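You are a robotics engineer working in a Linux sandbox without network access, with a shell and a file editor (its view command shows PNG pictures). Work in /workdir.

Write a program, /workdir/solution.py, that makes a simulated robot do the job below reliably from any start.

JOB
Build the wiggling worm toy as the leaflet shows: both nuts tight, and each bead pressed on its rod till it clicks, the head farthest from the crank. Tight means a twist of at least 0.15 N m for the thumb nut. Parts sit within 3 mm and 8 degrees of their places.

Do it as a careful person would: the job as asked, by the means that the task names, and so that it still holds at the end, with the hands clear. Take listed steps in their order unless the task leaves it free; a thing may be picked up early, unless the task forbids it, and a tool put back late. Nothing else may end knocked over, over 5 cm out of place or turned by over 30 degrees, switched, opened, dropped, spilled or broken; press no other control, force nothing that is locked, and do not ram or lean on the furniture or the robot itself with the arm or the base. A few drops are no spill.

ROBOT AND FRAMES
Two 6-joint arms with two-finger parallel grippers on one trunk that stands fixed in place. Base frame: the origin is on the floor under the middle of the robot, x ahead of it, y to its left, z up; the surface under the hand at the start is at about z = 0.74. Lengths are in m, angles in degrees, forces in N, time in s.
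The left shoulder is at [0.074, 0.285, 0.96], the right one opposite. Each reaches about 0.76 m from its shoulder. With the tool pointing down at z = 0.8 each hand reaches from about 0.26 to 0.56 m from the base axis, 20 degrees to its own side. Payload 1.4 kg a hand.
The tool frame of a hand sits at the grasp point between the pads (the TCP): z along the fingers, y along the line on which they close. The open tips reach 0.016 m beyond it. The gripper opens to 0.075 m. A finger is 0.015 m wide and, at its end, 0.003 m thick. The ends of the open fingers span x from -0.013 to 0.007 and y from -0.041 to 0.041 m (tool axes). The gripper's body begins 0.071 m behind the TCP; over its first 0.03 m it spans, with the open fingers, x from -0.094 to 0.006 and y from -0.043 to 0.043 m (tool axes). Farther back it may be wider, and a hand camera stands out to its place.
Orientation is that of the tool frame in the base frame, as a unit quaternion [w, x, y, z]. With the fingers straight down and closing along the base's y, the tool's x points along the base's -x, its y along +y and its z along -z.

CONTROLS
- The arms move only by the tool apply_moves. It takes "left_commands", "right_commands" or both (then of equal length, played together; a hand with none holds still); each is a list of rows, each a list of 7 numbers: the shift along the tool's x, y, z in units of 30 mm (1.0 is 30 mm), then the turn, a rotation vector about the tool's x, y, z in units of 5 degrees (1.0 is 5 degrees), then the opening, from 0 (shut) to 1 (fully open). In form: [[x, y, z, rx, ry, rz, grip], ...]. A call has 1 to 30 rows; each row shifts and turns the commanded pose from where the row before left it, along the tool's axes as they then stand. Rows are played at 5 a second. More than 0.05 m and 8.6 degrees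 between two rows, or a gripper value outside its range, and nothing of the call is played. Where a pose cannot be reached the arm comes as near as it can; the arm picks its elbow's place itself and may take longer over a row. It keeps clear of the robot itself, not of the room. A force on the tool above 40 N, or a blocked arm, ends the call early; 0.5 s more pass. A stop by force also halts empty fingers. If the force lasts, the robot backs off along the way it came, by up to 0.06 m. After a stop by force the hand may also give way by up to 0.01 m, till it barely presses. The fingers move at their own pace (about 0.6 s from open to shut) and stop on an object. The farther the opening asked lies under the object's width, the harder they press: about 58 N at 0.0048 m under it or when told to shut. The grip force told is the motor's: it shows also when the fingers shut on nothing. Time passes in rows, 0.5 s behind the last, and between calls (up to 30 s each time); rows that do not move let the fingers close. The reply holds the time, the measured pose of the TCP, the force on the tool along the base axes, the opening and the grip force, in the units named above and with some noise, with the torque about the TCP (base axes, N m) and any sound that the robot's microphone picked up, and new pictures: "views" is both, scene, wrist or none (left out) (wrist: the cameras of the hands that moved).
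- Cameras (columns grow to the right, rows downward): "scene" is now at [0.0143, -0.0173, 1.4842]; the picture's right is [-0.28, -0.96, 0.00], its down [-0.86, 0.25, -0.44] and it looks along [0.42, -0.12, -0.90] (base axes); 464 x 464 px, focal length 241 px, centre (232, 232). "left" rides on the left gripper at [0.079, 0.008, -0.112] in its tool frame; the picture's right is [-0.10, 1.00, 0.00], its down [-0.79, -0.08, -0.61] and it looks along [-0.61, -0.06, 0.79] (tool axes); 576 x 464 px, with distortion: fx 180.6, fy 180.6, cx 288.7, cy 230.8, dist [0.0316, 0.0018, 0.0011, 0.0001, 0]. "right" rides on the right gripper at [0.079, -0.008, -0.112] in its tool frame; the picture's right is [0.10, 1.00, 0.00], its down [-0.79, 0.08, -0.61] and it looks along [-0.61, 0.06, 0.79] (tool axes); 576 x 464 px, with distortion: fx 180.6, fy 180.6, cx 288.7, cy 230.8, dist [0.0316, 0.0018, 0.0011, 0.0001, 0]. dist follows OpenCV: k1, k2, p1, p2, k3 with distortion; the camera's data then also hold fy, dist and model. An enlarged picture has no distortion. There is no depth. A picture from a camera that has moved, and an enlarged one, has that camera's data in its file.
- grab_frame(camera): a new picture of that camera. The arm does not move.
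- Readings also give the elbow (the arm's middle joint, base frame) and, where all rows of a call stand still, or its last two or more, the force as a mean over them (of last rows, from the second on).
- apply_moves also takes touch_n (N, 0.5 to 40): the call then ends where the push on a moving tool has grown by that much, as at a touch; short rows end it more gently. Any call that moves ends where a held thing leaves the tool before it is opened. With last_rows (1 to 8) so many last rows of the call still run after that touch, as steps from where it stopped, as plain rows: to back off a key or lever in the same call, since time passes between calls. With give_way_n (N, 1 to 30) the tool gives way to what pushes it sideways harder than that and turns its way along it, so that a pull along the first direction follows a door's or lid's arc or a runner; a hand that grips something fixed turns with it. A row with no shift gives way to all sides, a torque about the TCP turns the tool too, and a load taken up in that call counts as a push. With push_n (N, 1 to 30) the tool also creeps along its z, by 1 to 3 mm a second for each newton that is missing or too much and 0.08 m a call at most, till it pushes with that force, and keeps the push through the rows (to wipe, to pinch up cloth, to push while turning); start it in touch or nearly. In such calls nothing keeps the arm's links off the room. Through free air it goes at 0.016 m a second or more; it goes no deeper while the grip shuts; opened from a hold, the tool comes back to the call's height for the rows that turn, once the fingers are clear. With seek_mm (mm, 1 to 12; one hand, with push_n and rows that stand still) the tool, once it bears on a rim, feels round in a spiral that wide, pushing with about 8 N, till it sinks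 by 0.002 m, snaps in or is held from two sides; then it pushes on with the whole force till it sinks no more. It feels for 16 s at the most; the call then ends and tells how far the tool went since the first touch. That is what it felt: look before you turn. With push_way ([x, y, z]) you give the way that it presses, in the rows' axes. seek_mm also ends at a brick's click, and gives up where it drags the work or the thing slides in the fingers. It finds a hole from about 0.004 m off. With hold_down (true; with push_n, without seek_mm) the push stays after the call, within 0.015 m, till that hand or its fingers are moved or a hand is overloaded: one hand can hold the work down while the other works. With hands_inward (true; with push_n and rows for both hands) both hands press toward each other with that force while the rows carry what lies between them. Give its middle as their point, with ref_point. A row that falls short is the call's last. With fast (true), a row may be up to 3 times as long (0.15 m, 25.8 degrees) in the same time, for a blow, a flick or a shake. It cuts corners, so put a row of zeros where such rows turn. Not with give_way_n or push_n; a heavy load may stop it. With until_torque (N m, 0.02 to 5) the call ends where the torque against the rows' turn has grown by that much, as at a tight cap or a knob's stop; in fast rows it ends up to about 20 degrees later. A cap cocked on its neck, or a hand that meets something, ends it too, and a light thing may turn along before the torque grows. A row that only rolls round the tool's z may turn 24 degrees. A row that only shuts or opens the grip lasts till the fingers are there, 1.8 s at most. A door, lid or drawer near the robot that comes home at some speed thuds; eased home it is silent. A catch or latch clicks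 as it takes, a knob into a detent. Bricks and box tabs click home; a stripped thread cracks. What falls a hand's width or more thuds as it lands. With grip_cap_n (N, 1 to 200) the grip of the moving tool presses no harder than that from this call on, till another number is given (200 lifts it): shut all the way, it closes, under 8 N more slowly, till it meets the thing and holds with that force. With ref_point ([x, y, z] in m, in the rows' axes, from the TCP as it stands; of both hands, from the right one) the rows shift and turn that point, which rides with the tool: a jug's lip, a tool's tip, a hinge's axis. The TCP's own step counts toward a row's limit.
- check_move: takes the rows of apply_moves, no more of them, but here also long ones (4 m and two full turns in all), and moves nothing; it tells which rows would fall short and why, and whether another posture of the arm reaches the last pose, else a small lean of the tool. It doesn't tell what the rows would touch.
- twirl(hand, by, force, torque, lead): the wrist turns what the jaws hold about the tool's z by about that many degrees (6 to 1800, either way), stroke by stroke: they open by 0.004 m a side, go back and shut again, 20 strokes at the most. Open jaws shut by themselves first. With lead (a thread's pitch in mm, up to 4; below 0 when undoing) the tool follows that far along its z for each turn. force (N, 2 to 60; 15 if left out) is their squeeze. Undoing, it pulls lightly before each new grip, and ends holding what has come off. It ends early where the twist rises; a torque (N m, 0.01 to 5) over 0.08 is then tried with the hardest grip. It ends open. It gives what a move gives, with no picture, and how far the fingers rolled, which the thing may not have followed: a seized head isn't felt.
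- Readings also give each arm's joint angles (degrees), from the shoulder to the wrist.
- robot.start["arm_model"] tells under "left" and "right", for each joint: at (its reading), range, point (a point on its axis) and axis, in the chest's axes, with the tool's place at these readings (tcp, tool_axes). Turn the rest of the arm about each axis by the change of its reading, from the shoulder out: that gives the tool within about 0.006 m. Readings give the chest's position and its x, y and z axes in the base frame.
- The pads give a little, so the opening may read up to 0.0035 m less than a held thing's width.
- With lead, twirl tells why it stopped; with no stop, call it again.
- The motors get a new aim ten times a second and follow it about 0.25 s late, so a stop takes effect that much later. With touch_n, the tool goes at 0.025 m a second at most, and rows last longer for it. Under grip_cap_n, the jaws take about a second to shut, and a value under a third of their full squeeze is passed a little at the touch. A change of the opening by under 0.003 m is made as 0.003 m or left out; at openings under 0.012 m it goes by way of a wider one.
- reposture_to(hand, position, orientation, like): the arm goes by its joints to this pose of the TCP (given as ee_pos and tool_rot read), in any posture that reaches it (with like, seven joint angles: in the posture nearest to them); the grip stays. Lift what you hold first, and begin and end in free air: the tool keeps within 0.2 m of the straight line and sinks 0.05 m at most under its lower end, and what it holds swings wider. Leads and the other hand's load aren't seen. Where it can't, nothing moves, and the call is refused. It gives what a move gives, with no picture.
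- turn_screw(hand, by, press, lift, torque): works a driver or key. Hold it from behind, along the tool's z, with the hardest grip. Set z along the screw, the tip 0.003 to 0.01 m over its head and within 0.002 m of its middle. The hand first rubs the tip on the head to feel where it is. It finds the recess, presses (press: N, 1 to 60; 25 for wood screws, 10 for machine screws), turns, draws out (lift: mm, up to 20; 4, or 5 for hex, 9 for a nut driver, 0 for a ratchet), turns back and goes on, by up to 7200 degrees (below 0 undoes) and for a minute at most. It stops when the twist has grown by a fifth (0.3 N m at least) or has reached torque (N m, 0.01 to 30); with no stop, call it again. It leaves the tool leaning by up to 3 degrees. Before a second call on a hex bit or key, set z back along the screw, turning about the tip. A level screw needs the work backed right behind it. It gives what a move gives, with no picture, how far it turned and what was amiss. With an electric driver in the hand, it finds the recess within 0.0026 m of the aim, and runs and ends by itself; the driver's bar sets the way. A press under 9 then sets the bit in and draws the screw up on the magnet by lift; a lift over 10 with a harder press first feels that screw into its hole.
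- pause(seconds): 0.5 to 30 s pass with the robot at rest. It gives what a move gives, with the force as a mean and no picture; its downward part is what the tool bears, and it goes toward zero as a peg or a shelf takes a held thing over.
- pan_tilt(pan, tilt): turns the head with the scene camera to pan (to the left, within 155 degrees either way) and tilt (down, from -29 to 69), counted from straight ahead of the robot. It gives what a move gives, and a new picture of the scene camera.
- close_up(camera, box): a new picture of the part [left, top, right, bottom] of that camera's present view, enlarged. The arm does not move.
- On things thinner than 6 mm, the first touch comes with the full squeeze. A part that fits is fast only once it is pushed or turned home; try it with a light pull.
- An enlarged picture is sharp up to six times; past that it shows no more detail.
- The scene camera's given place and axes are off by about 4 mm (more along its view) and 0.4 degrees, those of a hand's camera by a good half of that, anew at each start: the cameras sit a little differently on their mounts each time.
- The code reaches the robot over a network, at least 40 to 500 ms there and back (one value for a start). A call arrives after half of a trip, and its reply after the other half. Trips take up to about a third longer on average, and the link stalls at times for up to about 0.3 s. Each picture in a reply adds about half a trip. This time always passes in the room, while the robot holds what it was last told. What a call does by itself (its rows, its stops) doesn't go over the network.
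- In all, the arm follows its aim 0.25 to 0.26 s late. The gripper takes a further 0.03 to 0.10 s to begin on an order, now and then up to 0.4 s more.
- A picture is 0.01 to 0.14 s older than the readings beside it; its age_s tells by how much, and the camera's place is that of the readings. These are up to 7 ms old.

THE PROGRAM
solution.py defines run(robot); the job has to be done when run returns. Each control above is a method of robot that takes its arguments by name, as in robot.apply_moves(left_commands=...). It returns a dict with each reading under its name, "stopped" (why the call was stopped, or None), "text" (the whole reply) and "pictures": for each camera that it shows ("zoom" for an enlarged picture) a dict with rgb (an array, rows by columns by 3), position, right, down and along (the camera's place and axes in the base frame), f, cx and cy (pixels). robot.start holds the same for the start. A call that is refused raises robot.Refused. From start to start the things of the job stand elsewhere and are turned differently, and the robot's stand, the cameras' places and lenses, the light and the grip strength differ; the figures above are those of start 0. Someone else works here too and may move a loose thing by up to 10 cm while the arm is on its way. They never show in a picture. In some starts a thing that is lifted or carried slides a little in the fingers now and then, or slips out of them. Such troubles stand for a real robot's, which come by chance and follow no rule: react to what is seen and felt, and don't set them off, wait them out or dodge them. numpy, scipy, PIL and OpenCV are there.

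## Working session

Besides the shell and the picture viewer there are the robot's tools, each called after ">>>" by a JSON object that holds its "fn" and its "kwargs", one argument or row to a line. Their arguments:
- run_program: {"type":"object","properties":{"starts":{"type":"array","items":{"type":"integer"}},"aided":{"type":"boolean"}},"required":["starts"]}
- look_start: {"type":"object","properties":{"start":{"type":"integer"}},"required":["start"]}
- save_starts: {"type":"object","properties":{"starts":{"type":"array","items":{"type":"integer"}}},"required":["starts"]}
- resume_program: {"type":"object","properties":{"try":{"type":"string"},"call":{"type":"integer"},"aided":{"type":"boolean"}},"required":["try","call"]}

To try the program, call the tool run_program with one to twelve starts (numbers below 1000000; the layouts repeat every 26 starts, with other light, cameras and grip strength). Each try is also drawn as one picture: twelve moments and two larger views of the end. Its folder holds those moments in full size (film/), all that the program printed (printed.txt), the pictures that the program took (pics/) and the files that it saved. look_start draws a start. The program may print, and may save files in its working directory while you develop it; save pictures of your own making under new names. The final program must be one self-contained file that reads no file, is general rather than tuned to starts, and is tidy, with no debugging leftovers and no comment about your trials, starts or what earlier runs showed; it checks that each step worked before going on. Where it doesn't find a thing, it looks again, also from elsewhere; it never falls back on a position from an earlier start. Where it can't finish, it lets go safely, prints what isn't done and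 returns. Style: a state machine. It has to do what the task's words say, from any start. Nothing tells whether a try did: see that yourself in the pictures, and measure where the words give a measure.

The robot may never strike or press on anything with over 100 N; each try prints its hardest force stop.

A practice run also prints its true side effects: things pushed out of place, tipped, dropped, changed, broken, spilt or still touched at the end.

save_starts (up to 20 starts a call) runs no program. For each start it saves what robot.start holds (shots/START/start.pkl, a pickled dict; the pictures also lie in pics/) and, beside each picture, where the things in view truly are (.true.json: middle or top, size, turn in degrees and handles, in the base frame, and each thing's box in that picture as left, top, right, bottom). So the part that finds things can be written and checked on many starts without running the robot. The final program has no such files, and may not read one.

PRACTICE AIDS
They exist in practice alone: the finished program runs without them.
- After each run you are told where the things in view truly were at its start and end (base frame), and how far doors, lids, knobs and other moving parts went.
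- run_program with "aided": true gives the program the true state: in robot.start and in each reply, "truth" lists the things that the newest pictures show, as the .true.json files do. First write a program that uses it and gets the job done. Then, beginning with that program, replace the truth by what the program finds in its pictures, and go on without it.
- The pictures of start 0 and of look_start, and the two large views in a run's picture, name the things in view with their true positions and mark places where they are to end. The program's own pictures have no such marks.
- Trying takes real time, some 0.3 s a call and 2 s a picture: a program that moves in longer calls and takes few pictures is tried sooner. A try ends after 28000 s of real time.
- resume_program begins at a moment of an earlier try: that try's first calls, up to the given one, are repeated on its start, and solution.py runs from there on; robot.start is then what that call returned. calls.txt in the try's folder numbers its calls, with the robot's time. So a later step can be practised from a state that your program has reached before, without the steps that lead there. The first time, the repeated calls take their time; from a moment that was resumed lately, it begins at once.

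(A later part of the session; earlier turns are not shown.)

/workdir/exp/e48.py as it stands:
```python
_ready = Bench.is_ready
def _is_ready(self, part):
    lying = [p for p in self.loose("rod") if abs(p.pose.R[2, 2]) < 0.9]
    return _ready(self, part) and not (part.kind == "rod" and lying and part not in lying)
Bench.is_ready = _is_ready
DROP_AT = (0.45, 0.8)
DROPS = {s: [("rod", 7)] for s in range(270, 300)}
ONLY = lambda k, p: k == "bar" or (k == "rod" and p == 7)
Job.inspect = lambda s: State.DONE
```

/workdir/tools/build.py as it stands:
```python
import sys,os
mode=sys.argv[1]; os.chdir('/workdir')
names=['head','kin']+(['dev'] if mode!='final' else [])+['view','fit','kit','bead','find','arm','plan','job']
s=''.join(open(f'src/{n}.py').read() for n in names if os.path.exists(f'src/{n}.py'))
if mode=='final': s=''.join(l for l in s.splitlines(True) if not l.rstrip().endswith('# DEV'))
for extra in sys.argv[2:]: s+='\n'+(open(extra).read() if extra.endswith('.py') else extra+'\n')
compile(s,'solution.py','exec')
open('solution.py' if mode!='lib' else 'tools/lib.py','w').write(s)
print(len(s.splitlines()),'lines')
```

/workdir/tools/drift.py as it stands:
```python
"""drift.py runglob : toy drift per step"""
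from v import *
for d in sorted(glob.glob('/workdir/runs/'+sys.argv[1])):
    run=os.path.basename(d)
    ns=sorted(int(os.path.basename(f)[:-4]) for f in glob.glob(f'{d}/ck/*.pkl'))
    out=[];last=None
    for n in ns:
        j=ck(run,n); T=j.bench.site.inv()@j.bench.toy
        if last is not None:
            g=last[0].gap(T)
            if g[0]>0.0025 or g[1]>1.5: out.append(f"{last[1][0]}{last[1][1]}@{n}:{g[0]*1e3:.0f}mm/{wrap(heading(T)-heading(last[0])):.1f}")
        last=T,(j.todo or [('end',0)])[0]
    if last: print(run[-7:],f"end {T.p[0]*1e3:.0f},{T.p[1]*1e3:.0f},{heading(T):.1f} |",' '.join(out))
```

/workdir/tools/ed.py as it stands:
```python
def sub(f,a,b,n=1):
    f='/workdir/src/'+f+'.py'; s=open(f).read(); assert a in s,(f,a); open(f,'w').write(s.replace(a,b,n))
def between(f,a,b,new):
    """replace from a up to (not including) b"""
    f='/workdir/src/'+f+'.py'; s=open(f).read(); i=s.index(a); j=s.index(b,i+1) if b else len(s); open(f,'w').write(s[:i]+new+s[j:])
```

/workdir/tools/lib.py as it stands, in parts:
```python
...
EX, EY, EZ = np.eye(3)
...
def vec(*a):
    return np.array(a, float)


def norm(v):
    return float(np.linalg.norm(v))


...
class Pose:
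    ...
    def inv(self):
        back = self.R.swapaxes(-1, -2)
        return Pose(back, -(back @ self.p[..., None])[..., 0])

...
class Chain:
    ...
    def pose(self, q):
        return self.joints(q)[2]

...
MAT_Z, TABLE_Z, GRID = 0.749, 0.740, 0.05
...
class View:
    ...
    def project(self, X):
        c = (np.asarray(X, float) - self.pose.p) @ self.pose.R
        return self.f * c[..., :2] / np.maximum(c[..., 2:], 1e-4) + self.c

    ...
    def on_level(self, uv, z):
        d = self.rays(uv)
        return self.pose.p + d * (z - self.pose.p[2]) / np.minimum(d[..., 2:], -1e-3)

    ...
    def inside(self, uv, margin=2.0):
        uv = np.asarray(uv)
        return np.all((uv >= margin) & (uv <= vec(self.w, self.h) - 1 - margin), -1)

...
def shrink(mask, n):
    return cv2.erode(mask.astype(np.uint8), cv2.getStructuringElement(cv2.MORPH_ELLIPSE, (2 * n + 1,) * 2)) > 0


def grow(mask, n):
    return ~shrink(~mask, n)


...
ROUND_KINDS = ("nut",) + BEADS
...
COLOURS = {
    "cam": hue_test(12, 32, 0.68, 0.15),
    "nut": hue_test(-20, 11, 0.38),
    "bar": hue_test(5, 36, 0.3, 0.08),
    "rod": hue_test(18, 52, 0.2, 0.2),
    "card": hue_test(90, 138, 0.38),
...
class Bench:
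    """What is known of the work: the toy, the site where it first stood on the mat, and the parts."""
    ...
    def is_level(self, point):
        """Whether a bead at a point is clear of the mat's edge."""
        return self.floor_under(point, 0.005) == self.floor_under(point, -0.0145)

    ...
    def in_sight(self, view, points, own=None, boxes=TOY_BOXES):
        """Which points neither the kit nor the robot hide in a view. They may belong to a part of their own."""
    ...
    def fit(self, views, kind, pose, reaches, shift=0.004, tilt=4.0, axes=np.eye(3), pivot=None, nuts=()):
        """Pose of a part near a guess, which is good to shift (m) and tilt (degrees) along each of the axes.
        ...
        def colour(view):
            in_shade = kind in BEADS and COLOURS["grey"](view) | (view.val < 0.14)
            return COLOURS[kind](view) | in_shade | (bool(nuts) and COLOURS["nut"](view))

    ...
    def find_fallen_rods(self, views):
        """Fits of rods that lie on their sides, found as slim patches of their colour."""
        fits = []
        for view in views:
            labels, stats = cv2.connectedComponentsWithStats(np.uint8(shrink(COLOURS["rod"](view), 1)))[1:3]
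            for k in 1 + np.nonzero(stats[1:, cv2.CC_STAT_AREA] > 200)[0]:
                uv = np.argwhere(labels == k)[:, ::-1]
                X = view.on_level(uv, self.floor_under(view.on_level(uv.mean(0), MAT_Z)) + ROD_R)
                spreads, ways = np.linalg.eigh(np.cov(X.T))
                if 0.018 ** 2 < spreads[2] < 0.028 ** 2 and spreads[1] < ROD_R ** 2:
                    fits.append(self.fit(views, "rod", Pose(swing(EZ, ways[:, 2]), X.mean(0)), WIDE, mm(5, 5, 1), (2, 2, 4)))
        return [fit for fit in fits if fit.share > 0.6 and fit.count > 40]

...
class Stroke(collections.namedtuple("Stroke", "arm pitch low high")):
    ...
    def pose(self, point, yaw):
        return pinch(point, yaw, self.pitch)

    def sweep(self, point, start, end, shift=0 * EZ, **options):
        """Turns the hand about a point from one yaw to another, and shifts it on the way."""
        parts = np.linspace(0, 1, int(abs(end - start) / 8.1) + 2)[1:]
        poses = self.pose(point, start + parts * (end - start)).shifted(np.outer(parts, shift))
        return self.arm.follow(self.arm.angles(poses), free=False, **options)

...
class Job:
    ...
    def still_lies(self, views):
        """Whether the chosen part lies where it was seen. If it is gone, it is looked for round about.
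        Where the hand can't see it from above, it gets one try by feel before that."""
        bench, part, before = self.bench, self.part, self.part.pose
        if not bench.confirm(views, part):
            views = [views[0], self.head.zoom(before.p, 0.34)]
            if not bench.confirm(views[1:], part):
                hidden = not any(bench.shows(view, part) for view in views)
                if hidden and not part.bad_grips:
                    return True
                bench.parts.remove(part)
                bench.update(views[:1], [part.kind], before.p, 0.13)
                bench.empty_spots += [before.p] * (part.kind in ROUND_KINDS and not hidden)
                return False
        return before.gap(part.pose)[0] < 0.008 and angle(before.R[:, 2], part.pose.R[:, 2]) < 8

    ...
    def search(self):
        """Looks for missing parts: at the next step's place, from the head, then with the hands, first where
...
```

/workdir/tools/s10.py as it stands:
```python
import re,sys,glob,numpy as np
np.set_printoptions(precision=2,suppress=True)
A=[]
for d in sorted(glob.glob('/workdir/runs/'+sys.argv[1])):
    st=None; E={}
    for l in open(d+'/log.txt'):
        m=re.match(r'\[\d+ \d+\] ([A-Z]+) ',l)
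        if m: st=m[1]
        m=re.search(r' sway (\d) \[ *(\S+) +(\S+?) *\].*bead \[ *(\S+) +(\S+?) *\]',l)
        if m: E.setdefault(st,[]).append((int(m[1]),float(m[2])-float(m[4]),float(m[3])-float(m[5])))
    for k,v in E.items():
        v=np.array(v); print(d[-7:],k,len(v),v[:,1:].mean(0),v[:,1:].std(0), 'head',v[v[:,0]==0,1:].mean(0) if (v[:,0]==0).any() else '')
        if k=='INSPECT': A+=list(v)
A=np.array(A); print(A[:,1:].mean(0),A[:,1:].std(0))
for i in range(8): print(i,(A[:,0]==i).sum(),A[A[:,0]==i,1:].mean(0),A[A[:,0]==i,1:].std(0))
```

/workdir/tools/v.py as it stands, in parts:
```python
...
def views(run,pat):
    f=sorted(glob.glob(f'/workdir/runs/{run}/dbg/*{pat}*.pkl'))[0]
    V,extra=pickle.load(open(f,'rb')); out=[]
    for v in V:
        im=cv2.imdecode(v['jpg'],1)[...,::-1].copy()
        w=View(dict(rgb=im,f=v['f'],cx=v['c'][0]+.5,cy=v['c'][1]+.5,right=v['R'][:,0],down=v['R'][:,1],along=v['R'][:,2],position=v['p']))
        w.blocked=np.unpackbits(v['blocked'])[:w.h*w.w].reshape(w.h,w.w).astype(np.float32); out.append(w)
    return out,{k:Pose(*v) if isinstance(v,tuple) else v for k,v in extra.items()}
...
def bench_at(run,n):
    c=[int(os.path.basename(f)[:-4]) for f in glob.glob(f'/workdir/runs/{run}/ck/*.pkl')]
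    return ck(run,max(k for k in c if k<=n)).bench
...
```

>>> {"fn": "run_program", "kwargs": {
  "starts": [274,275,276,277,279,283],
  "aided": true
}}

```text
start 274: the program ran to its end; ended at 213 s after 174 calls; force stops 0; side effects: none; picture: runs/048_start274/film.png
truly, at the start (base frame, m): guide bar middle [0.26, -0.009, 0.758], turned 88.0 degrees; grass card middle [0.51, -0.113, 0.773], turned -90.0 degrees; push rod middle [0.32, 0.154, 0.791], turned -90.0 degrees; push rod middle [0.37, 0.154, 0.791], turned -90.0 degrees; push rod middle [0.42, 0.154, 0.791], turned -90.0 degrees; push rod middle [0.47, 0.154, 0.791], turned -90.0 degrees; push rod middle [0.32, 0.106, 0.791], turned -90.0 degrees; push rod middle [0.37, 0.106, 0.791], turned -90.0 degrees; push rod middle [0.42, 0.106, 0.791], turned -90.0 degrees; push rod middle [0.47, 0.106, 0.791], turned -90.0 degrees; thumb nut middle [0.207, -0.235, 0.752], turned 137.0 degrees; thumb nut middle [0.321, -0.297, 0.755], turned -166.0 degrees; head bead middle [0.379, -0.412, 0.762], turned -150.0 degrees; body bead middle [0.389, -0.32, 0.762], turned 60.0 degrees; body bead middle [0.48, -0.413, 0.762], turned -90.0 degrees; body bead middle [0.321, -0.079, 0.762], turned -108.0 degrees
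truly, at the end (base frame, m): guide bar middle [0.41, -0.113, 0.832], turned 90.0 degrees; grass card middle [0.51, -0.113, 0.773], turned -90.0 degrees; push rod middle [0.32, 0.154, 0.791], turned -90.0 degrees; push rod middle [0.37, 0.154, 0.791], turned -90.0 degrees; push rod middle [0.42, 0.154, 0.791], turned -90.0 degrees; push rod middle [0.47, 0.154, 0.791], turned -90.0 degrees; push rod middle [0.496, -0.081, 0.753], turned 1.0 degrees; push rod middle [0.409, -0.218, 0.854], turned -120.0 degrees; push rod middle [0.42, 0.106, 0.791], turned -90.0 degrees; push rod middle [0.47, 0.106, 0.791], turned -90.0 degrees; thumb nut middle [0.207, -0.235, 0.752], turned 137.0 degrees; thumb nut middle [0.321, -0.297, 0.755], turned -166.0 degrees; head bead middle [0.379, -0.412, 0.762], turned -150.0 degrees; body bead middle [0.389, -0.32, 0.762], turned 60.0 degrees; body bead middle [0.48, -0.413, 0.762], turned -90.0 degrees; body bead middle [0.321, -0.079, 0.762], turned -108.0 degrees

start 275: the program ran to its end; ended at 385 s after 240 calls; force stops 0; side effects: none; picture: runs/048_start275/film.png
truly, at the start (base frame, m): guide bar middle [0.265, 0.037, 0.758], turned -90.0 degrees; grass card middle [0.51, 0.037, 0.773], turned -90.0 degrees; push rod middle [0.32, 0.304, 0.791], turned -90.0 degrees; push rod middle [0.37, 0.304, 0.791], turned -90.0 degrees; push rod middle [0.42, 0.304, 0.791], turned -90.0 degrees; push rod middle [0.47, 0.304, 0.791], turned -90.0 degrees; push rod middle [0.32, 0.256, 0.791], turned -90.0 degrees; push rod middle [0.37, 0.256, 0.791], turned -90.0 degrees; push rod middle [0.42, 0.256, 0.791], turned -90.0 degrees; push rod middle [0.47, 0.256, 0.791], turned -90.0 degrees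; thumb nut middle [0.321, -0.122, 0.755], turned -49.0 degrees; thumb nut middle [0.331, -0.06, 0.755], turned -43.0 degrees; head bead middle [0.407, -0.286, 0.762], turned 0.0 degrees; body bead middle [0.216, -0.072, 0.762], turned 99.0 degrees; body bead middle [0.527, -0.269, 0.762], turned -2.0 degrees; body bead middle [0.37, -0.237, 0.762], turned 35.0 degrees
truly, at the end (base frame, m): guide bar middle [0.411, 0.037, 0.832], turned -90.0 degrees; grass card middle [0.51, 0.037, 0.773], turned -90.0 degrees; push rod middle [0.32, 0.304, 0.791], turned -90.0 degrees; push rod middle [0.37, 0.304, 0.791], turned -90.0 degrees; push rod middle [0.42, 0.304, 0.791], turned -90.0 degrees; push rod middle [0.41, -0.068, 0.854], turned -135.0 degrees; push rod middle [0.32, 0.256, 0.791], turned -90.0 degrees; push rod middle [0.37, 0.256, 0.791], turned -90.0 degrees; push rod middle [0.456, 0.014, 0.792], turned -123.0 degrees; thumb nut middle [0.321, -0.122, 0.755], turned -49.0 degrees; thumb nut middle [0.331, -0.06, 0.755], turned -43.0 degrees; head bead middle [0.407, -0.286, 0.762], turned 0.0 degrees; body bead middle [0.216, -0.072, 0.762], turned 99.0 degrees; body bead middle [0.527, -0.269, 0.762], turned -2.0 degrees; body bead middle [0.37, -0.237, 0.762], turned 35.0 degrees; body bead middle [0.342, -0.313, 0.753], turned 73.0 degrees

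start 276: the program ran to its end; ended at 214 s after 162 calls; force stops 0; side effects: none; picture: runs/048_start276/film.png
truly, at the start (base frame, m): guide bar middle [0.265, 0.037, 0.758], turned -90.0 degrees; grass card middle [0.51, 0.037, 0.773], turned -90.0 degrees; push rod middle [0.32, 0.304, 0.791], turned -90.0 degrees; push rod middle [0.37, 0.304, 0.791], turned -90.0 degrees; push rod middle [0.42, 0.304, 0.791], turned -90.0 degrees; push rod middle [0.32, 0.256, 0.791], turned -90.0 degrees; push rod middle [0.37, 0.256, 0.791], turned -90.0 degrees; push rod middle [0.47, 0.256, 0.791], turned -90.0 degrees; thumb nut middle [0.207, 0.048, 0.752], turned -116.0 degrees; thumb nut middle [0.412, -0.213, 0.755], turned -91.0 degrees; head bead middle [0.457, -0.328, 0.753], turned -79.0 degrees; body bead middle [0.23, -0.215, 0.762], turned 33.0 degrees; body bead middle [0.542, -0.266, 0.762], turned -177.0 degrees; body bead middle [0.378, -0.16, 0.762], turned 72.0 degrees; body bead middle [0.285, -0.263, 0.762], turned -90.0 degrees; body bead middle [0.319, -0.152, 0.762], turned -15.0 degrees
truly, at the end (base frame, m): guide bar middle [0.41, 0.037, 0.832], turned -90.0 degrees; grass card middle [0.51, 0.037, 0.773], turned -90.0 degrees; push rod middle [0.32, 0.304, 0.791], turned -90.0 degrees; push rod middle [0.37, 0.304, 0.791], turned -90.0 degrees; push rod middle [0.42, 0.304, 0.791], turned -90.0 degrees; push rod middle [0.409, -0.069, 0.854], turned 162.0 degrees; push rod middle [0.32, 0.256, 0.791], turned -90.0 degrees; push rod middle [0.37, 0.256, 0.791], turned -90.0 degrees; push rod middle [0.47, 0.256, 0.791], turned -90.0 degrees; thumb nut middle [0.207, 0.048, 0.752], turned -116.0 degrees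; thumb nut middle [0.412, -0.213, 0.755], turned -91.0 degrees; head bead middle [0.457, -0.328, 0.753], turned -79.0 degrees; body bead middle [0.23, -0.215, 0.762], turned 33.0 degrees; body bead middle [0.542, -0.266, 0.762], turned -177.0 degrees; body bead middle [0.378, -0.16, 0.762], turned 72.0 degrees; body bead middle [0.285, -0.263, 0.762], turned -90.0 degrees

start 277: the program ran to its end; ended at 275 s after 164 calls; force stops 0; side effects: none; picture: runs/048_start277/film.png
truly, at the start (base frame, m): guide bar middle [0.365, -0.063, 0.758], turned -90.0 degrees; grass card middle [0.61, -0.063, 0.773], turned -90.0 degrees; push rod middle [0.42, 0.204, 0.791], turned -90.0 degrees; push rod middle [0.47, 0.204, 0.791], turned -90.0 degrees; push rod middle [0.52, 0.204, 0.791], turned -90.0 degrees; push rod middle [0.57, 0.204, 0.791], turned -90.0 degrees; push rod middle [0.42, 0.156, 0.791], turned -90.0 degrees; push rod middle [0.47, 0.156, 0.791], turned -90.0 degrees; push rod middle [0.52, 0.156, 0.791], turned -90.0 degrees; push rod middle [0.57, 0.156, 0.791], turned -90.0 degrees; thumb nut middle [0.419, 0.04, 0.755], turned -108.0 degrees; thumb nut middle [0.41, -0.206, 0.755], turned 5.0 degrees; head bead middle [0.457, -0.409, 0.753], turned -133.0 degrees; body bead middle [0.324, -0.26, 0.762], turned 131.0 degrees; body bead middle [0.58, -0.363, 0.762], turned -90.0 degrees; body bead middle [0.483, -0.256, 0.762], turned 172.0 degrees
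truly, at the end (base frame, m): guide bar middle [0.511, -0.063, 0.832], turned -90.0 degrees; grass card middle [0.61, -0.063, 0.773], turned -90.0 degrees; push rod middle [0.42, 0.204, 0.791], turned -90.0 degrees; push rod middle [0.47, 0.204, 0.791], turned -90.0 degrees; push rod middle [0.52, 0.204, 0.791], turned -90.0 degrees; push rod middle [0.57, 0.204, 0.791], turned -90.0 degrees; push rod middle [0.479, 0.1, 0.773], turned -151.0 degrees; push rod middle [0.51, -0.168, 0.854], turned -120.0 degrees; push rod middle [0.52, 0.156, 0.791], turned -90.0 degrees; push rod middle [0.57, 0.156, 0.791], turned -90.0 degrees; thumb nut middle [0.419, 0.04, 0.755], turned -108.0 degrees; thumb nut middle [0.41, -0.206, 0.755], turned 5.0 degrees; head bead middle [0.457, -0.409, 0.753], turned -133.0 degrees; body bead middle [0.324, -0.26, 0.762], turned 131.0 degrees; body bead middle [0.58, -0.363, 0.762], turned -90.0 degrees; body bead middle [0.483, -0.256, 0.762], turned 172.0 degrees

start 279: the program ran to its end; ended at 321 s after 214 calls; force stops 0; side effects: none; picture: runs/048_start279/film.png
truly, at the start (base frame, m): guide bar middle [0.365, -0.063, 0.758], turned -90.0 degrees; grass card middle [0.61, -0.063, 0.773], turned -90.0 degrees; push rod middle [0.42, 0.204, 0.791], turned -90.0 degrees; push rod middle [0.47, 0.204, 0.791], turned -90.0 degrees; push rod middle [0.52, 0.204, 0.791], turned -90.0 degrees; push rod middle [0.57, 0.204, 0.791], turned -90.0 degrees; push rod middle [0.42, 0.156, 0.791], turned -90.0 degrees; push rod middle [0.47, 0.156, 0.791], turned -90.0 degrees; push rod middle [0.52, 0.156, 0.791], turned -90.0 degrees; push rod middle [0.57, 0.156, 0.791], turned -90.0 degrees;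 thumb nut middle [0.423, -0.018, 0.755], turned 90.0 degrees; thumb nut middle [0.307, -0.046, 0.752], turned -13.0 degrees; body bead middle [0.388, -0.328, 0.762], turned -69.0 degrees; body bead middle [0.609, -0.365, 0.762], turned -113.0 degrees; body bead middle [0.318, -0.136, 0.762], turned -102.0 degrees; body bead middle [0.325, -0.466, 0.754], turned 159.0 degrees
truly, at the end (base frame, m): guide bar middle [0.51, -0.063, 0.832], turned -90.0 degrees; grass card middle [0.61, -0.063, 0.773], turned -90.0 degrees; push rod middle [0.42, 0.204, 0.791], turned -90.0 degrees; push rod middle [0.47, 0.204, 0.791], turned -90.0 degrees; push rod middle [0.52, 0.204, 0.791], turned -90.0 degrees; push rod middle [0.57, 0.204, 0.791], turned -90.0 degrees; push rod middle [0.481, 0.101, 0.772], turned 48.0 degrees; push rod middle [0.509, -0.168, 0.854], turned -120.0 degrees; push rod middle [0.52, 0.156, 0.791], turned -90.0 degrees; push rod middle [0.57, 0.156, 0.791], turned -90.0 degrees; thumb nut middle [0.423, -0.018, 0.755], turned 90.0 degrees; thumb nut middle [0.307, -0.046, 0.752], turned -13.0 degrees; head bead middle [0.512, -0.409, 0.753], turned -119.0 degrees; body bead middle [0.388, -0.328, 0.762], turned -69.0 degrees; body bead middle [0.609, -0.365, 0.762], turned -113.0 degrees; body bead middle [0.318, -0.136, 0.762], turned -102.0 degrees

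start 283: the program ran to its end; ended at 194 s after 151 calls; force stops 0; side effects: none; picture: runs/048_start283/film.png
truly, at the start (base frame, m): guide bar middle [0.315, -0.113, 0.758], turned -90.0 degrees; grass card middle [0.56, -0.113, 0.773], turned -90.0 degrees; push rod middle [0.37, 0.154, 0.791], turned -90.0 degrees; push rod middle [0.42, 0.154, 0.791], turned -90.0 degrees; push rod middle [0.47, 0.154, 0.791], turned -90.0 degrees; push rod middle [0.52, 0.154, 0.791], turned -90.0 degrees; push rod middle [0.37, 0.106, 0.791], turned -90.0 degrees; push rod middle [0.42, 0.106, 0.791], turned -90.0 degrees; push rod middle [0.47, 0.106, 0.791], turned -90.0 degrees; push rod middle [0.52, 0.106, 0.791], turned -90.0 degrees; thumb nut middle [0.367, -0.104, 0.755], turned 6.0 degrees; thumb nut middle [0.269, -0.141, 0.755], turned 169.0 degrees; head bead middle [0.345, -0.434, 0.762], turned 122.0 degrees; body bead middle [0.436, -0.33, 0.762], turned -138.0 degrees; body bead middle [0.494, -0.418, 0.762], turned 50.0 degrees; body bead middle [0.279, -0.319, 0.762], turned -153.0 degrees
truly, at the end (base frame, m): guide bar middle [0.46, -0.113, 0.832], turned -90.0 degrees; grass card middle [0.56, -0.113, 0.773], turned -90.0 degrees; push rod middle [0.37, 0.154, 0.791], turned -90.0 degrees; push rod middle [0.42, 0.154, 0.791], turned -90.0 degrees; push rod middle [0.47, 0.154, 0.791], turned -90.0 degrees; push rod middle [0.52, 0.154, 0.791], turned -90.0 degrees; push rod middle [0.396, 0.064, 0.753], turned -56.0 degrees; push rod middle [0.459, -0.218, 0.854], turned -120.0 degrees; push rod middle [0.47, 0.106, 0.791], turned -90.0 degrees; push rod middle [0.52, 0.106, 0.791], turned -90.0 degrees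; thumb nut middle [0.367, -0.104, 0.755], turned 6.0 degrees; thumb nut middle [0.269, -0.141, 0.755], turned 169.0 degrees; head bead middle [0.345, -0.434, 0.762], turned 122.0 degrees; body bead middle [0.436, -0.33, 0.762], turned -138.0 degrees; body bead middle [0.494, -0.418, 0.762], turned 50.0 degrees; body bead middle [0.279, -0.319, 0.762], turned -153.0 degrees
```

```bash
cd /workdir/tools && cat > r2.py <<'E'
from v import *
ims=[]
for s,P in ((274,(0.496,-0.081,0.753)),(283,(0.396,0.064,0.753)),(277,(0.479,0.1,0.773)),(275,(0.456,0.014,0.792))):
    run=f'048_start{s}'
    f=sorted(glob.glob(f'/workdir/runs/{run}/dbg/*search.pkl'))[-1]
    V,e=views(run,os.path.basename(f)[:-4])
    v=min(V,key=lambda v:norm(v.project(vec(*P))-232))
    u=np.clip(v.project(vec(*P)).astype(int),110,353)
    im=np.clip(v.rgb,0,255).astype(np.uint8)
    ims.append(im[u[1]-110:u[1]+110,u[0]-110:u[0]+110])
cv2.imwrite('/workdir/v/a.png',np.hstack(ims)[...,::-1])
E
python3 r2.py
```

```text
(no output)
```

View /workdir/v/a.png

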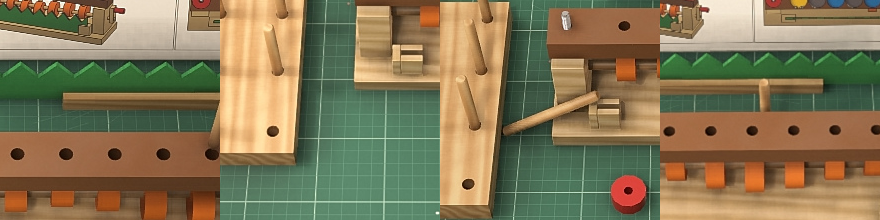

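```bash
cd /workdir && for s in 274 283; do tools/lg 048_start$s " look | miss | toy | hover|placed|seen|in hand" 120 | sed -n '/DROP/,$p' | head -14 | tr '\n' ';'; echo; done
```

```text
[89 105] DROP ('rod', 7) [7.82 -17.57 155.06];[94 111] TROUBLE Slipped('the part has slipped from the fingers');[94 111] RECOVER ;[94 111] slipped at [8.18 -15.9 176.45];[100 118] CHOOSE [('rod', 7)];[100 118] SEARCH ;[109 118] find rod [0.14 0.78 0.86 0.85 0.65 0.93 0.93 0.9];[110 124] TEXT heard: thud;[112 126] find rod [0. 0. 0. 0. 0. 0. 0. 0.];[114 128] find rod [0. 0. 0. 0. 0. 0. 0. 0.];[116 131] find rod [0. 0. 0. 0. 0. 0. 0. 0.];[118 134] find rod [0. 0. 0. 0. 0. 0. 0. 0.];[120 137] find rod [0. 0. 0. 0. 0. 0. 0. 0.];[122 140] find rod [0. 0. 0. 0. 0. 0. 0. 0.];
[72 90] DROP ('rod', 7) [-10.42 69.42 158.87];[77 96] TROUBLE Slipped('the part has slipped from the fingers');[77 96] RECOVER ;[77 96] slipped at [-9.99 68.98 180.16];[83 104] CHOOSE [('rod', 7)];[83 104] SEARCH ;[92 104] find rod [0.08 0.76 0.9 0.77 0.7 0.94 0.94 0.9];[95 113] find rod [0. 0. 0.95 0. 0.83 0.97 0.87 0.89];[97 116] find rod [0. 0. 0. 0. 0.91 0. 0.89 0.94];[99 119] find rod [0. 0. 0. 0. 0. 0. 0. 0.];[101 122] find rod [0. 0. 0. 0. 0. 0. 0. 0.];[103 125] find rod [0. 0. 0. 0. 0. 0. 0. 0.];[105 128] find rod [0. 0. 0. 0. 0. 0. 0. 0.];[107 132] find rod [0. 0. 0. 0. 0. 0. 0. 0.];
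```

```bash
cd /workdir/tools && cat > r2.py <<'E'
from v import *
ims=[]
for s,P in ((283,(0.396,0.064,0.753)),(274,(0.496,-0.081,0.753))):
    run=f'048_start{s}'; b=bench_at(run,100); P=vec(*P)
    for f in sorted(glob.glob(f'/workdir/runs/{run}/dbg/*sweep.pkl')):
        V,e=views(run,os.path.basename(f)[:-4]); v=V[0]
        if v.inside(v.project(P),20) and b.in_sight(v,P[None]+.004*EZ)[0]:
            F=b.find_fallen_rods(V)
            print(s,f[-14:],round(norm(v.pose.p-P),2),[(k.pose.p.round(3),round(k.share,2)) for k in F])
            u=np.clip(v.project(P).astype(int),70,(v.w-71,v.h-71))
            im=np.clip(v.rgb,0,255).astype(np.uint8)
            ims.append(im[u[1]-70:u[1]+70,u[0]-70:u[0]+70])
cv2.imwrite('/workdir/v/a.png',np.hstack(ims[:6])[...,::-1])
E
python3 r2.py
```

```text
283 0095_sweep.pkl 0.28 []
283 0113_sweep.pkl 0.32 []
283 0117_sweep.pkl 0.33 []
274 0112_sweep.pkl 0.31 []
274 0114_sweep.pkl 0.29 []
274 0136_sweep.pkl 0.29 []
```

View /workdir/v/a.png

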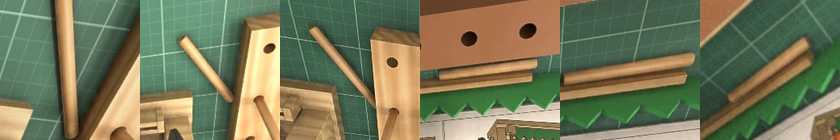

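```bash
cd /workdir/tools && cat > e1.py <<'E'
from ed import *
sub('find','''"""Fits of rods that lie on their sides, found as slim patches of their colour."""
        fits = []
        for view in views:
            labels, stats = cv2.connectedComponentsWithStats(np.uint8(shrink(COLOURS["rod"](view), 1)))[1:3]
''','''"""Fits of rods that lie on their sides, found as slim patches of their colour on free ground."""
        fits = []
        for view in views:
            mask = COLOURS["rod"](view).copy()
            mask[mask] = self.in_sight(view, view.on_level(np.argwhere(mask)[:, ::-1], MAT_Z + 0.001))
            labels, stats = cv2.connectedComponentsWithStats(np.uint8(grow(shrink(mask, 2), 1)))[1:3]
''')
sub('job','(part.kind in ROUND_KINDS and not hidden)','(part.kind not in ("card", "bar") and not hidden)')
E
python3 e1.py; cd ..; python3 tools/build.py lib; cd tools; python3 r2.py; grep -n "def behind(" -A14 ../src/*.py | cut -c1-170
```

```text
2774 lines
283 0095_sweep.pkl 0.28 [(array([0.39, 0.06, 0.75]), 0.83), (array([0.58, 0.15, 0.75]), 0.68)]
283 0113_sweep.pkl 0.32 [(array([0.4 , 0.06, 0.75]), 0.96)]
283 0117_sweep.pkl 0.33 [(array([0.39, 0.06, 0.75]), 0.83)]
274 0112_sweep.pkl 0.31 [(array([ 0.49, -0.08,  0.75]), 0.76)]
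274 0114_sweep.pkl 0.29 [(array([ 0.49, -0.08,  0.75]), 0.96)]
274 0136_sweep.pkl 0.29 [(array([ 0.49, -0.09,  0.75]), 0.99)]
../src/fit.py:39:def behind(points, eye, boxes, pad=-0.0003):
../src/fit.py-40-    """Which points the boxes (low corner, high corner) hide from the eye."""
../src/fit.py-41-    d = eye - points
../src/fit.py-42-    d = np.where(np.abs(d) < 1e-9, 1e-9, d)
../src/fit.py-43-    hidden = np.zeros(len(points), bool)
../src/fit.py-44-    for lo, hi in boxes:
../src/fit.py-45-        a, b = (np.subtract(lo, pad) - points) / d, (np.add(hi, pad) - points) / d
../src/fit.py-46-        hidden |= np.maximum(np.minimum(a, b).max(1), 0) < np.minimum(np.maximum(a, b).min(1), 1)
../src/fit.py-47-    return hidden
../src/fit.py-48-
../src/fit.py-49-
../src/fit.py-50-def behind_ball(points, eye, middle, radius):
../src/fit.py-51-    d = eye - points
../src/fit.py-52-    share = np.clip(np.sum((middle - points) * d, 1) / np.sum(d * d, 1), 0, 1)
../src/fit.py-53-    return np.linalg.norm(points + share[:, None] * d - middle, axis=1) < radius
```

```bash
cd /workdir/tools && cat > r3.py <<'E'
from v import *
import time
n=0;t=time.time()
for d in sorted(glob.glob('/workdir/runs/04[0137]_*')):
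    run=os.path.basename(d)
    for f in sorted(glob.glob(d+'/dbg/*_survey.pkl')+glob.glob(d+'/dbg/*_search.pkl')[:1]+glob.glob(d+'/dbg/*_sweep.pkl')[:6]):
        k=int(os.path.basename(f)[:4])
        V,e=views(run,os.path.basename(f)[:-4])
        try: b=bench_at(run,k)
        except ValueError: b=Bench(e['toy'])
        F=b.find_fallen_rods(V); n+=1
        if F: print(run,f[-15:],[((b.site.inv()@k.pose.p*1e3).round(),round(k.share,2),k.count) for k in F])
print(n,time.time()-t)
E
python3 r3.py | tail -30
```

```text
041_start208 /0501_sweep.pkl [(array([143., 305.,   4.]), 0.71, 54), (array([140., 241.,   4.]), 0.63, 45)]
041_start217 0041_search.pkl [(array([-192.,  105.,   -5.]), 0.91, 60)]
043_start209 0010_survey.pkl [(array([-192.,   77.,   -5.]), 0.68, 46)]
047_start263 /0692_sweep.pkl [(array([137., 273.,   4.]), 0.65, 44)]
047_start269 0010_survey.pkl [(array([-125., -122.,    4.]), 0.68, 129)]
047_start269 0041_search.pkl [(array([-192., -288.,   -5.]), 0.97, 64)]
047_start272 1016_search.pkl [(array([-192.,  -68.,   -5.]), 0.75, 50), (array([-60., 163.,   4.]), 0.96, 238), (array([-192.,  148.,   -5.]), 0.95, 59), (array([-60., 163.,   4.]), 0.96, 238), (array([-63., 157.,   4.]), 0.86, 212), (array([-60., 163.,   4.]), 0.96, 238)]
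047_start272 /1043_sweep.pkl [(array([-61., 159.,   4.]), 0.83, 57)]
047_start272 /1100_sweep.pkl [(array([-59., 163.,   4.]), 0.99, 75)]
119 38.00973987579346
```

```bash
cd /workdir/tools && cat > e1.py <<'E'
from ed import *
sub('find','if fit.share > 0.6 and fit.count > 40]','if fit.share > 0.75 and fit.count > 40 and self.is_level(fit.pose.p)]')
E
python3 e1.py; cd ..; sed -i 's/^DROPS = .*/DROPS = {}/' exp/e48.py; python3 tools/build.py dev exp/e48.py 'RESUME=("048_start283",83)'; ls runs/048_start283/ck
```

```text
2786 lines
119.pkl
151.pkl
31.pkl
59.pkl
83.pkl
```

>>> {"fn": "resume_program", "kwargs": {
  "try": "048_start283",
  "call": 83,
  "aided": true
}}

```text
start 283: the program ran to its end; ended at 295 s after 160 calls; force stops 0; side effects: none; picture: runs/049_start283/film.png
truly, at the start (base frame, m): guide bar middle [0.315, -0.113, 0.758], turned -90.0 degrees; grass card middle [0.56, -0.113, 0.773], turned -90.0 degrees; push rod middle [0.37, 0.154, 0.791], turned -90.0 degrees; push rod middle [0.42, 0.154, 0.791], turned -90.0 degrees; push rod middle [0.47, 0.154, 0.791], turned -90.0 degrees; push rod middle [0.52, 0.154, 0.791], turned -90.0 degrees; push rod middle [0.37, 0.106, 0.791], turned -90.0 degrees; push rod middle [0.42, 0.106, 0.791], turned -90.0 degrees; push rod middle [0.47, 0.106, 0.791], turned -90.0 degrees; push rod middle [0.52, 0.106, 0.791], turned -90.0 degrees; thumb nut middle [0.367, -0.104, 0.755], turned 6.0 degrees; thumb nut middle [0.269, -0.141, 0.755], turned 169.0 degrees; head bead middle [0.345, -0.434, 0.762], turned 122.0 degrees; body bead middle [0.436, -0.33, 0.762], turned -138.0 degrees; body bead middle [0.494, -0.418, 0.762], turned 50.0 degrees; body bead middle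 [0.279, -0.319, 0.762], turned -153.0 degrees
truly, at the end (base frame, m): guide bar middle [0.461, -0.113, 0.832], turned -90.0 degrees; grass card middle [0.56, -0.113, 0.773], turned -90.0 degrees; push rod middle [0.37, 0.154, 0.791], turned -90.0 degrees; push rod middle [0.42, 0.154, 0.791], turned -90.0 degrees; push rod middle [0.47, 0.154, 0.791], turned -90.0 degrees; push rod middle [0.52, 0.154, 0.791], turned -90.0 degrees; push rod middle [0.459, -0.218, 0.854], turned -4.0 degrees; push rod middle [0.42, 0.106, 0.791], turned -90.0 degrees; push rod middle [0.47, 0.106, 0.791], turned -90.0 degrees; push rod middle [0.52, 0.106, 0.791], turned -90.0 degrees; thumb nut middle [0.367, -0.104, 0.755], turned 6.0 degrees; thumb nut middle [0.269, -0.141, 0.755], turned 169.0 degrees; head bead middle [0.345, -0.434, 0.762], turned 122.0 degrees; body bead middle [0.436, -0.33, 0.762], turned -138.0 degrees; body bead middle [0.494, -0.418, 0.762], turned 50.0 degrees; body bead middle [0.279, -0.319, 0.762], turned -153.0 degrees
insert: the toy isn't seen where it was
```

```bash
cd /workdir; tools/l1 049_start283 83 200 " look |placed|seen|find" 130 | cut -c1-3500
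```

```text
83 CHOOSE [('rod', 7)]; 83 SEARCH ; 84 toy bar [-0.01 0.02] 0.008 0.918 279; 93 TEXT heard: thud; 113 missing []; 113 CHOOSE [('rod', 7)]; 113 APPROACH ; 114 plan left 4.74 at [-153.98 142.23 4.1] [39. 53. 79. 57. 84. 30.] pitch [-8. -0.] ; 118 TAKE ; 124 gripped 6.5 [-0.39 -0.39 -0.44] 59.8; 127 in hand [-1.07 0.12 0.06] [-0.12 -0.1 -3.91] [-0.08 0.13 -1.06] 0.936 88 0.936; 127 INSERT ; 130 toy bar [-3.63 0.36] 1.453 0.392 67; 130 RECOVER ; 130 INSERT ; 133 toy bar [0.2 0.09] -0.073 0.708 121; 134 in hand [0.2 0.07 -1.61] [-0.03 -0.02 -38.98] [1.13 -0.04 -1.68] 0.891 90 0.876; 137 hover [0.08 0.99 33.07]; 138 miss [-0.76 -1.12 27.94] entry 29.151; 140 miss [2.83 -0.97 27.93] entry 29.151; 141 miss [1.8 0.69 28.71] entry 29.151; 143 miss [-0.15 0.05 28.36] entry 29.151; 144 miss [-1.19 -0.32 28.42] entry 29.151; 146 miss [-0.47 -0.88 28.04] entry 29.151; 147 miss [-0.11 0.43 27.97] entry 29.151; 147 miss [-0.11 0.43 27.97] entry 29.151; 150 toy bar [0.49 0.23] -0.253 0.64 114; 151 in hand [-0.94 -0.01 -0.04] [-0.03 0.37 -26.17] [-0.39 0.06 0.08] 0.874 90 0.876; 153 hover [0.79 -0.62 38.29]; 154 miss [-0.06 -1.03 27.82] entry 29.151; 156 miss [2.06 -1.57 27.82] entry 29.151; 157 miss [0.46 -0.04 28.33] entry 29.151; 159 miss [0.01 -0.29 27.9] entry 29.151; 160 miss [-0.3 0.98 28.37] entry 29.151; 162 miss [0.77 -0.76 27.93] entry 29.151; 163 miss [0.18 0.32 28.32] entry 29.151; 163 miss [0.18 0.32 28.32] entry 29.151; 166 toy bar [-0.02 0.02] -0.006 0.73 143; 167 in hand [1.12 0.05 -0.02] [0.02 0.03 -39.97] [1.19 -0.1 -0.03] 0.864 95 0.843; 171 hover [-0.86 -0.12 34.49]; 172 miss [-1.25 -0.56 28.09] entry 29.151; 174 miss [0.78 -0.76 28.02] entry 29.151; 175 miss [-0.47 0.07 28.24] entry 29.151; 177 miss [-1.11 -0.16 28.4] entry 29.151; 178 miss [-0.87 0.19 28.2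] entry 29.151; 180 miss [-0.7 -0.11 28.06] entry 29.151; 181 miss [-1.35 0.23 28.72] entry 29.151; 181 miss [-1.35 0.23 28.72] entry 29.151; 184 toy bar [-0.06 0.05] -0.009 0.724 131; 185 in hand [0.12 0. -0.] [-0. 0.1 -38.31] [0.64 -0.06 -0.04] 0.891 90 0.891; 190 hover [0.62 0.47 32.55]; 191 miss [-0.28 -0.86 28.23] entry 29.151; 193 miss [1.47 -0.42 28.37] entry 29.151; 194 miss [0.53 0.96 28.62] entry 29.151; 196 miss [1.17 -0.2 28.3] entry 29.151; 197 miss [0.68 0.06 29.] entry 29.151; 199 miss [-0.78 0.63 28.13] entry 29.151; 200 miss [-0.9 0.16 28.03] entry 29.151; 200 miss [-0.9 0.16 28.03] entry 29.151; 
```

```bash
cd /workdir && python3 tools/s10.py '047_*' 2>&1 | tail -24 | cut -c1-200; cd tools; python3 drift.py '047_*' | cut -c1-200 | tail -14; cat end46.py | head -30 | cut -c1-200
```

```text
tart264 STRAIGHTEN 4 [ 0.92 -0.35] [0.48 0.04] head [ 1.61 -0.37]
tart265 INSPECT 8 [ 0.5  -0.26] [0.64 0.28] head [ 1.44 -0.6 ]
tart265 STRAIGHTEN 2 [0.41 0.35] [0.35 0.13] head 
tart266 INSPECT 16 [-0.22 -0.55] [0.41 0.29] head [ 0.33 -0.18]
tart266 STRAIGHTEN 4 [-0.5  -0.08] [0.47 0.16] head [ 0.27 -0.09]
tart267 INSPECT 16 [ 0.2  -0.99] [0.52 0.2 ] head [ 0.61 -0.73]
tart267 STRAIGHTEN 6 [ 0.07 -0.86] [0.62 0.11] head 
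tart268 INSPECT 8 [0.21 0.18] [0.78 0.16] head [1.43 0.36]
tart268 STRAIGHTEN 4 [ 0.18 -0.2 ] [0.69 0.28] head [ 1.26 -0.15]
tart269 INSPECT 12 [-0.03  0.31] [0.34 0.34] head [0.08 0.18]
tart269 STRAIGHTEN 4 [-0.68  0.18] [0.27 0.3 ] head 
tart271 INSPECT 12 [ 1.35 -0.27] [0.72 0.36] head [ 2.41 -0.61]
tart271 STRAIGHTEN 6 [ 0.84 -0.67] [0.43 0.18] head [ 1.62 -1.  ]
tart273 INSPECT 12 [ 1.13 -0.39] [0.59 0.34] head [ 1.7  -0.48]
tart273 STRAIGHTEN 1 [ 1.22 -1.13] [0. 0.] head 
[ 0.49 -0.3 ] [0.82 0.52]
0 27 [ 1.15 -0.25] [0.79 0.41]
1 12 [0.94 0.1 ] [0.72 0.57]
2 18 [ 0.53 -0.38] [0.56 0.61]
3 9 [ 0.5  -0.38] [0.79 0.15]
4 5 [0.53 0.14] [0.22 0.33]
5 20 [ 0.01 -0.53] [0.48 0.43]
6 4 [-0.44 -0.75] [0.21 0.24]
7 13 [-0.3  -0.27] [0.36 0.61]
tart262 end -1,4,0.9 | nut0@308:7mm/1.2
tart263 end 1,4,2.2 | nut0@340:10mm/1.7 nut1@542:6mm/0.6
tart264 end -9,5,-0.2 | nut0@371:7mm/1.1 nut1@608:4mm/-1.4
tart265 end -6,6,-0.4 | nut0@330:7mm/0.9 nut1@557:4mm/-1.5
tart266 end -4,7,0.5 | nut0@304:10mm/1.2 nut1@571:3mm/-0.8
tart267 end -3,-3,0.7 | nut0@377:3mm/1.0
tart268 end -4,2,1.6 | nut0@317:6mm/1.6 nut1@522:3mm/-0.0
tart269 end -17,10,-3.2 | nut0@356:16mm/-1.7 nut1@623:4mm/-1.5
tart270 end -1,4,1.1 | nut0@298:8mm/1.0
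tart271 end -8,6,-1.2 | nut0@393:12mm/-0.1 nut1@616:4mm/-0.5
tart272 end -4,8,0.7 | nut0@396:9mm/1.3
tart273 end -3,0,0.9 | nut0@355:4mm/1.0 nut1@540:3mm/-0.5
import numpy as np
np.set_printoptions(precision=1,suppress=True,linewidth=200)
# bar, card, 8 rods, 2 nuts, head, 3 beads  (mm)
D={
248:"412 -112 832 380 -112 784 413 -157 854 413 -7 857 412 -37 855 413 -97 845 412 -217 855 413 -187 857 413 -127 848 412 -68 849 413 -258 847 411 34 847 414 -7 897 414 -97 885 412 -69 888 412 -37 894
249:"408 38 832 375 37 784 405 142 857 406 83 848 407 22 849 409 -37 857 406 113 853 408 53 845 409 -8 855 408 -67 853 408 -108 847 405 184 847 403 142 897 408 -67 893 406 21 888 406 113 893",
250:"408 35 832 375 35 784 407 140 857 407 80 848 408 -11 854 408 -70 854 407 110 854 408 49 845 408 19 848 407 -40 857 407 -111 847 407 181 847 406 140 897 408 -11 894 406 80 887 409 -71 893",
251:"508 -59 832 475 -59 784 509 -134 857 506 46 857 506 -14 848 508 -74 848 508 -165 854 507 16 854 508 -44 845 508 -104 854 506 88 847 508 -204 847 506 46 897 509 -44 885 504 -14 888 507 -105 893",
253:"507 -58 832 475 -58 784 505 48 857 505 18 854 505 -12 848 507 -72 848 507 -163 854 507 -132 857 508 -102 854 507 -43 845 504 89 847 508 -203 847 503 48 897 508 -100 894 507 -71 888 506 -163 894",
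254:"408 38 832 376 37 784 404 143 857 405 83 849 410 -7 854 411 -66 855 405 112 855 408 53 845 409 23 848 411 -36 857 402 185 847 413 -107 847 405 143 897 405 110 894 409 22 887 411 -66 894",
255:"507 -59 832 475 -58 784 507 46 857 507 15 854 507 -14 848 508 -74 848 506 -164 854 506 -134 857 507 -105 854 507 -44 845 506 -204 847 508 88 847 506 46 897 506 14 893 505 -14 887 506 -106 894",
256:"511 -60 832 479 -60 784 509 45 857 510 15 854 510 -15 848 512 -74 848 513 -165 854 512 -134 857 512 -106 854 512 -44 845 508 87 847 514 -205 847 508 45 897 509 15 894 510 -16 888 512 -44 885",
257:"456 -109 832 424 -110 784 457 -154 854 457 -125 848 454 -35 854 456 -94 845 456 -214 854 458 -184 857 454 -4 857 455 -65 848 454 37 847 457 -255 847 453 -4 897 458 -94 885 454 -64 888 458 -153 89
258:"407 41 832 375 39 784 402 146 857 404 85 848 409 -4 854 410 -65 854 403 115 854 406 56 845 408 26 848 409 -34 857 413 -105 847 401 186 847 400 146 897 403 114 894 408 26 888 406 56 885",
260:"353 -59 832 322 -58 784 353 16 853 353 46 857 353 -13 847 354 -103 855 353 -164 853 353 -73 849 354 -44 845 352 -134 857 354 88 847 354 -204 847 352 46 897 355 -44 885 351 -73 888 355 -103 894",
261:"502 -104 832 471 -103 784 502 -149 854 503 -119 848 502 -89 845 503 -60 848 499 -210 854 499 -179 857 504 -29 854 506 1 857 506 43 847 499 -249 847 506 1 897 503 -29 894 498 -179 897 502 -149 894
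ys=105-30*np.arange(8); zs=851+6*np.cos(np.radians(60*np.arange(8)))
for s,t in D.items():
    P=np.array(t.split(),float).reshape(-1,3); n=P[10:12]; n=n[np.argsort(-n[:,1])]
    y=(n[0]-n[1])/np.linalg.norm(n[0]-n[1]); x=np.cross(y,[0,0,1]); R=np.c_[x,y,[0,0,1]]
    out=[]
    for o in (n.mean(0),P[0]):
        L=(P-o*(1,1,0))@R
        def off(p,dz): i=np.argmin(abs(ys-p[1])); return np.linalg.norm(p-(0,ys[i],zs[i]+dz))
        out+=[max(off(p,0) for p in L[2:10]),np.array([off(p,39.7) for p in L[12:]])]
    print(s,'bar-nuts',((P[0]-n.mean(0))@R)[:2],'| frame: rods %.1f'%out[0],out[1],'| bar: rods %.1f'%out[2],out[3])
```

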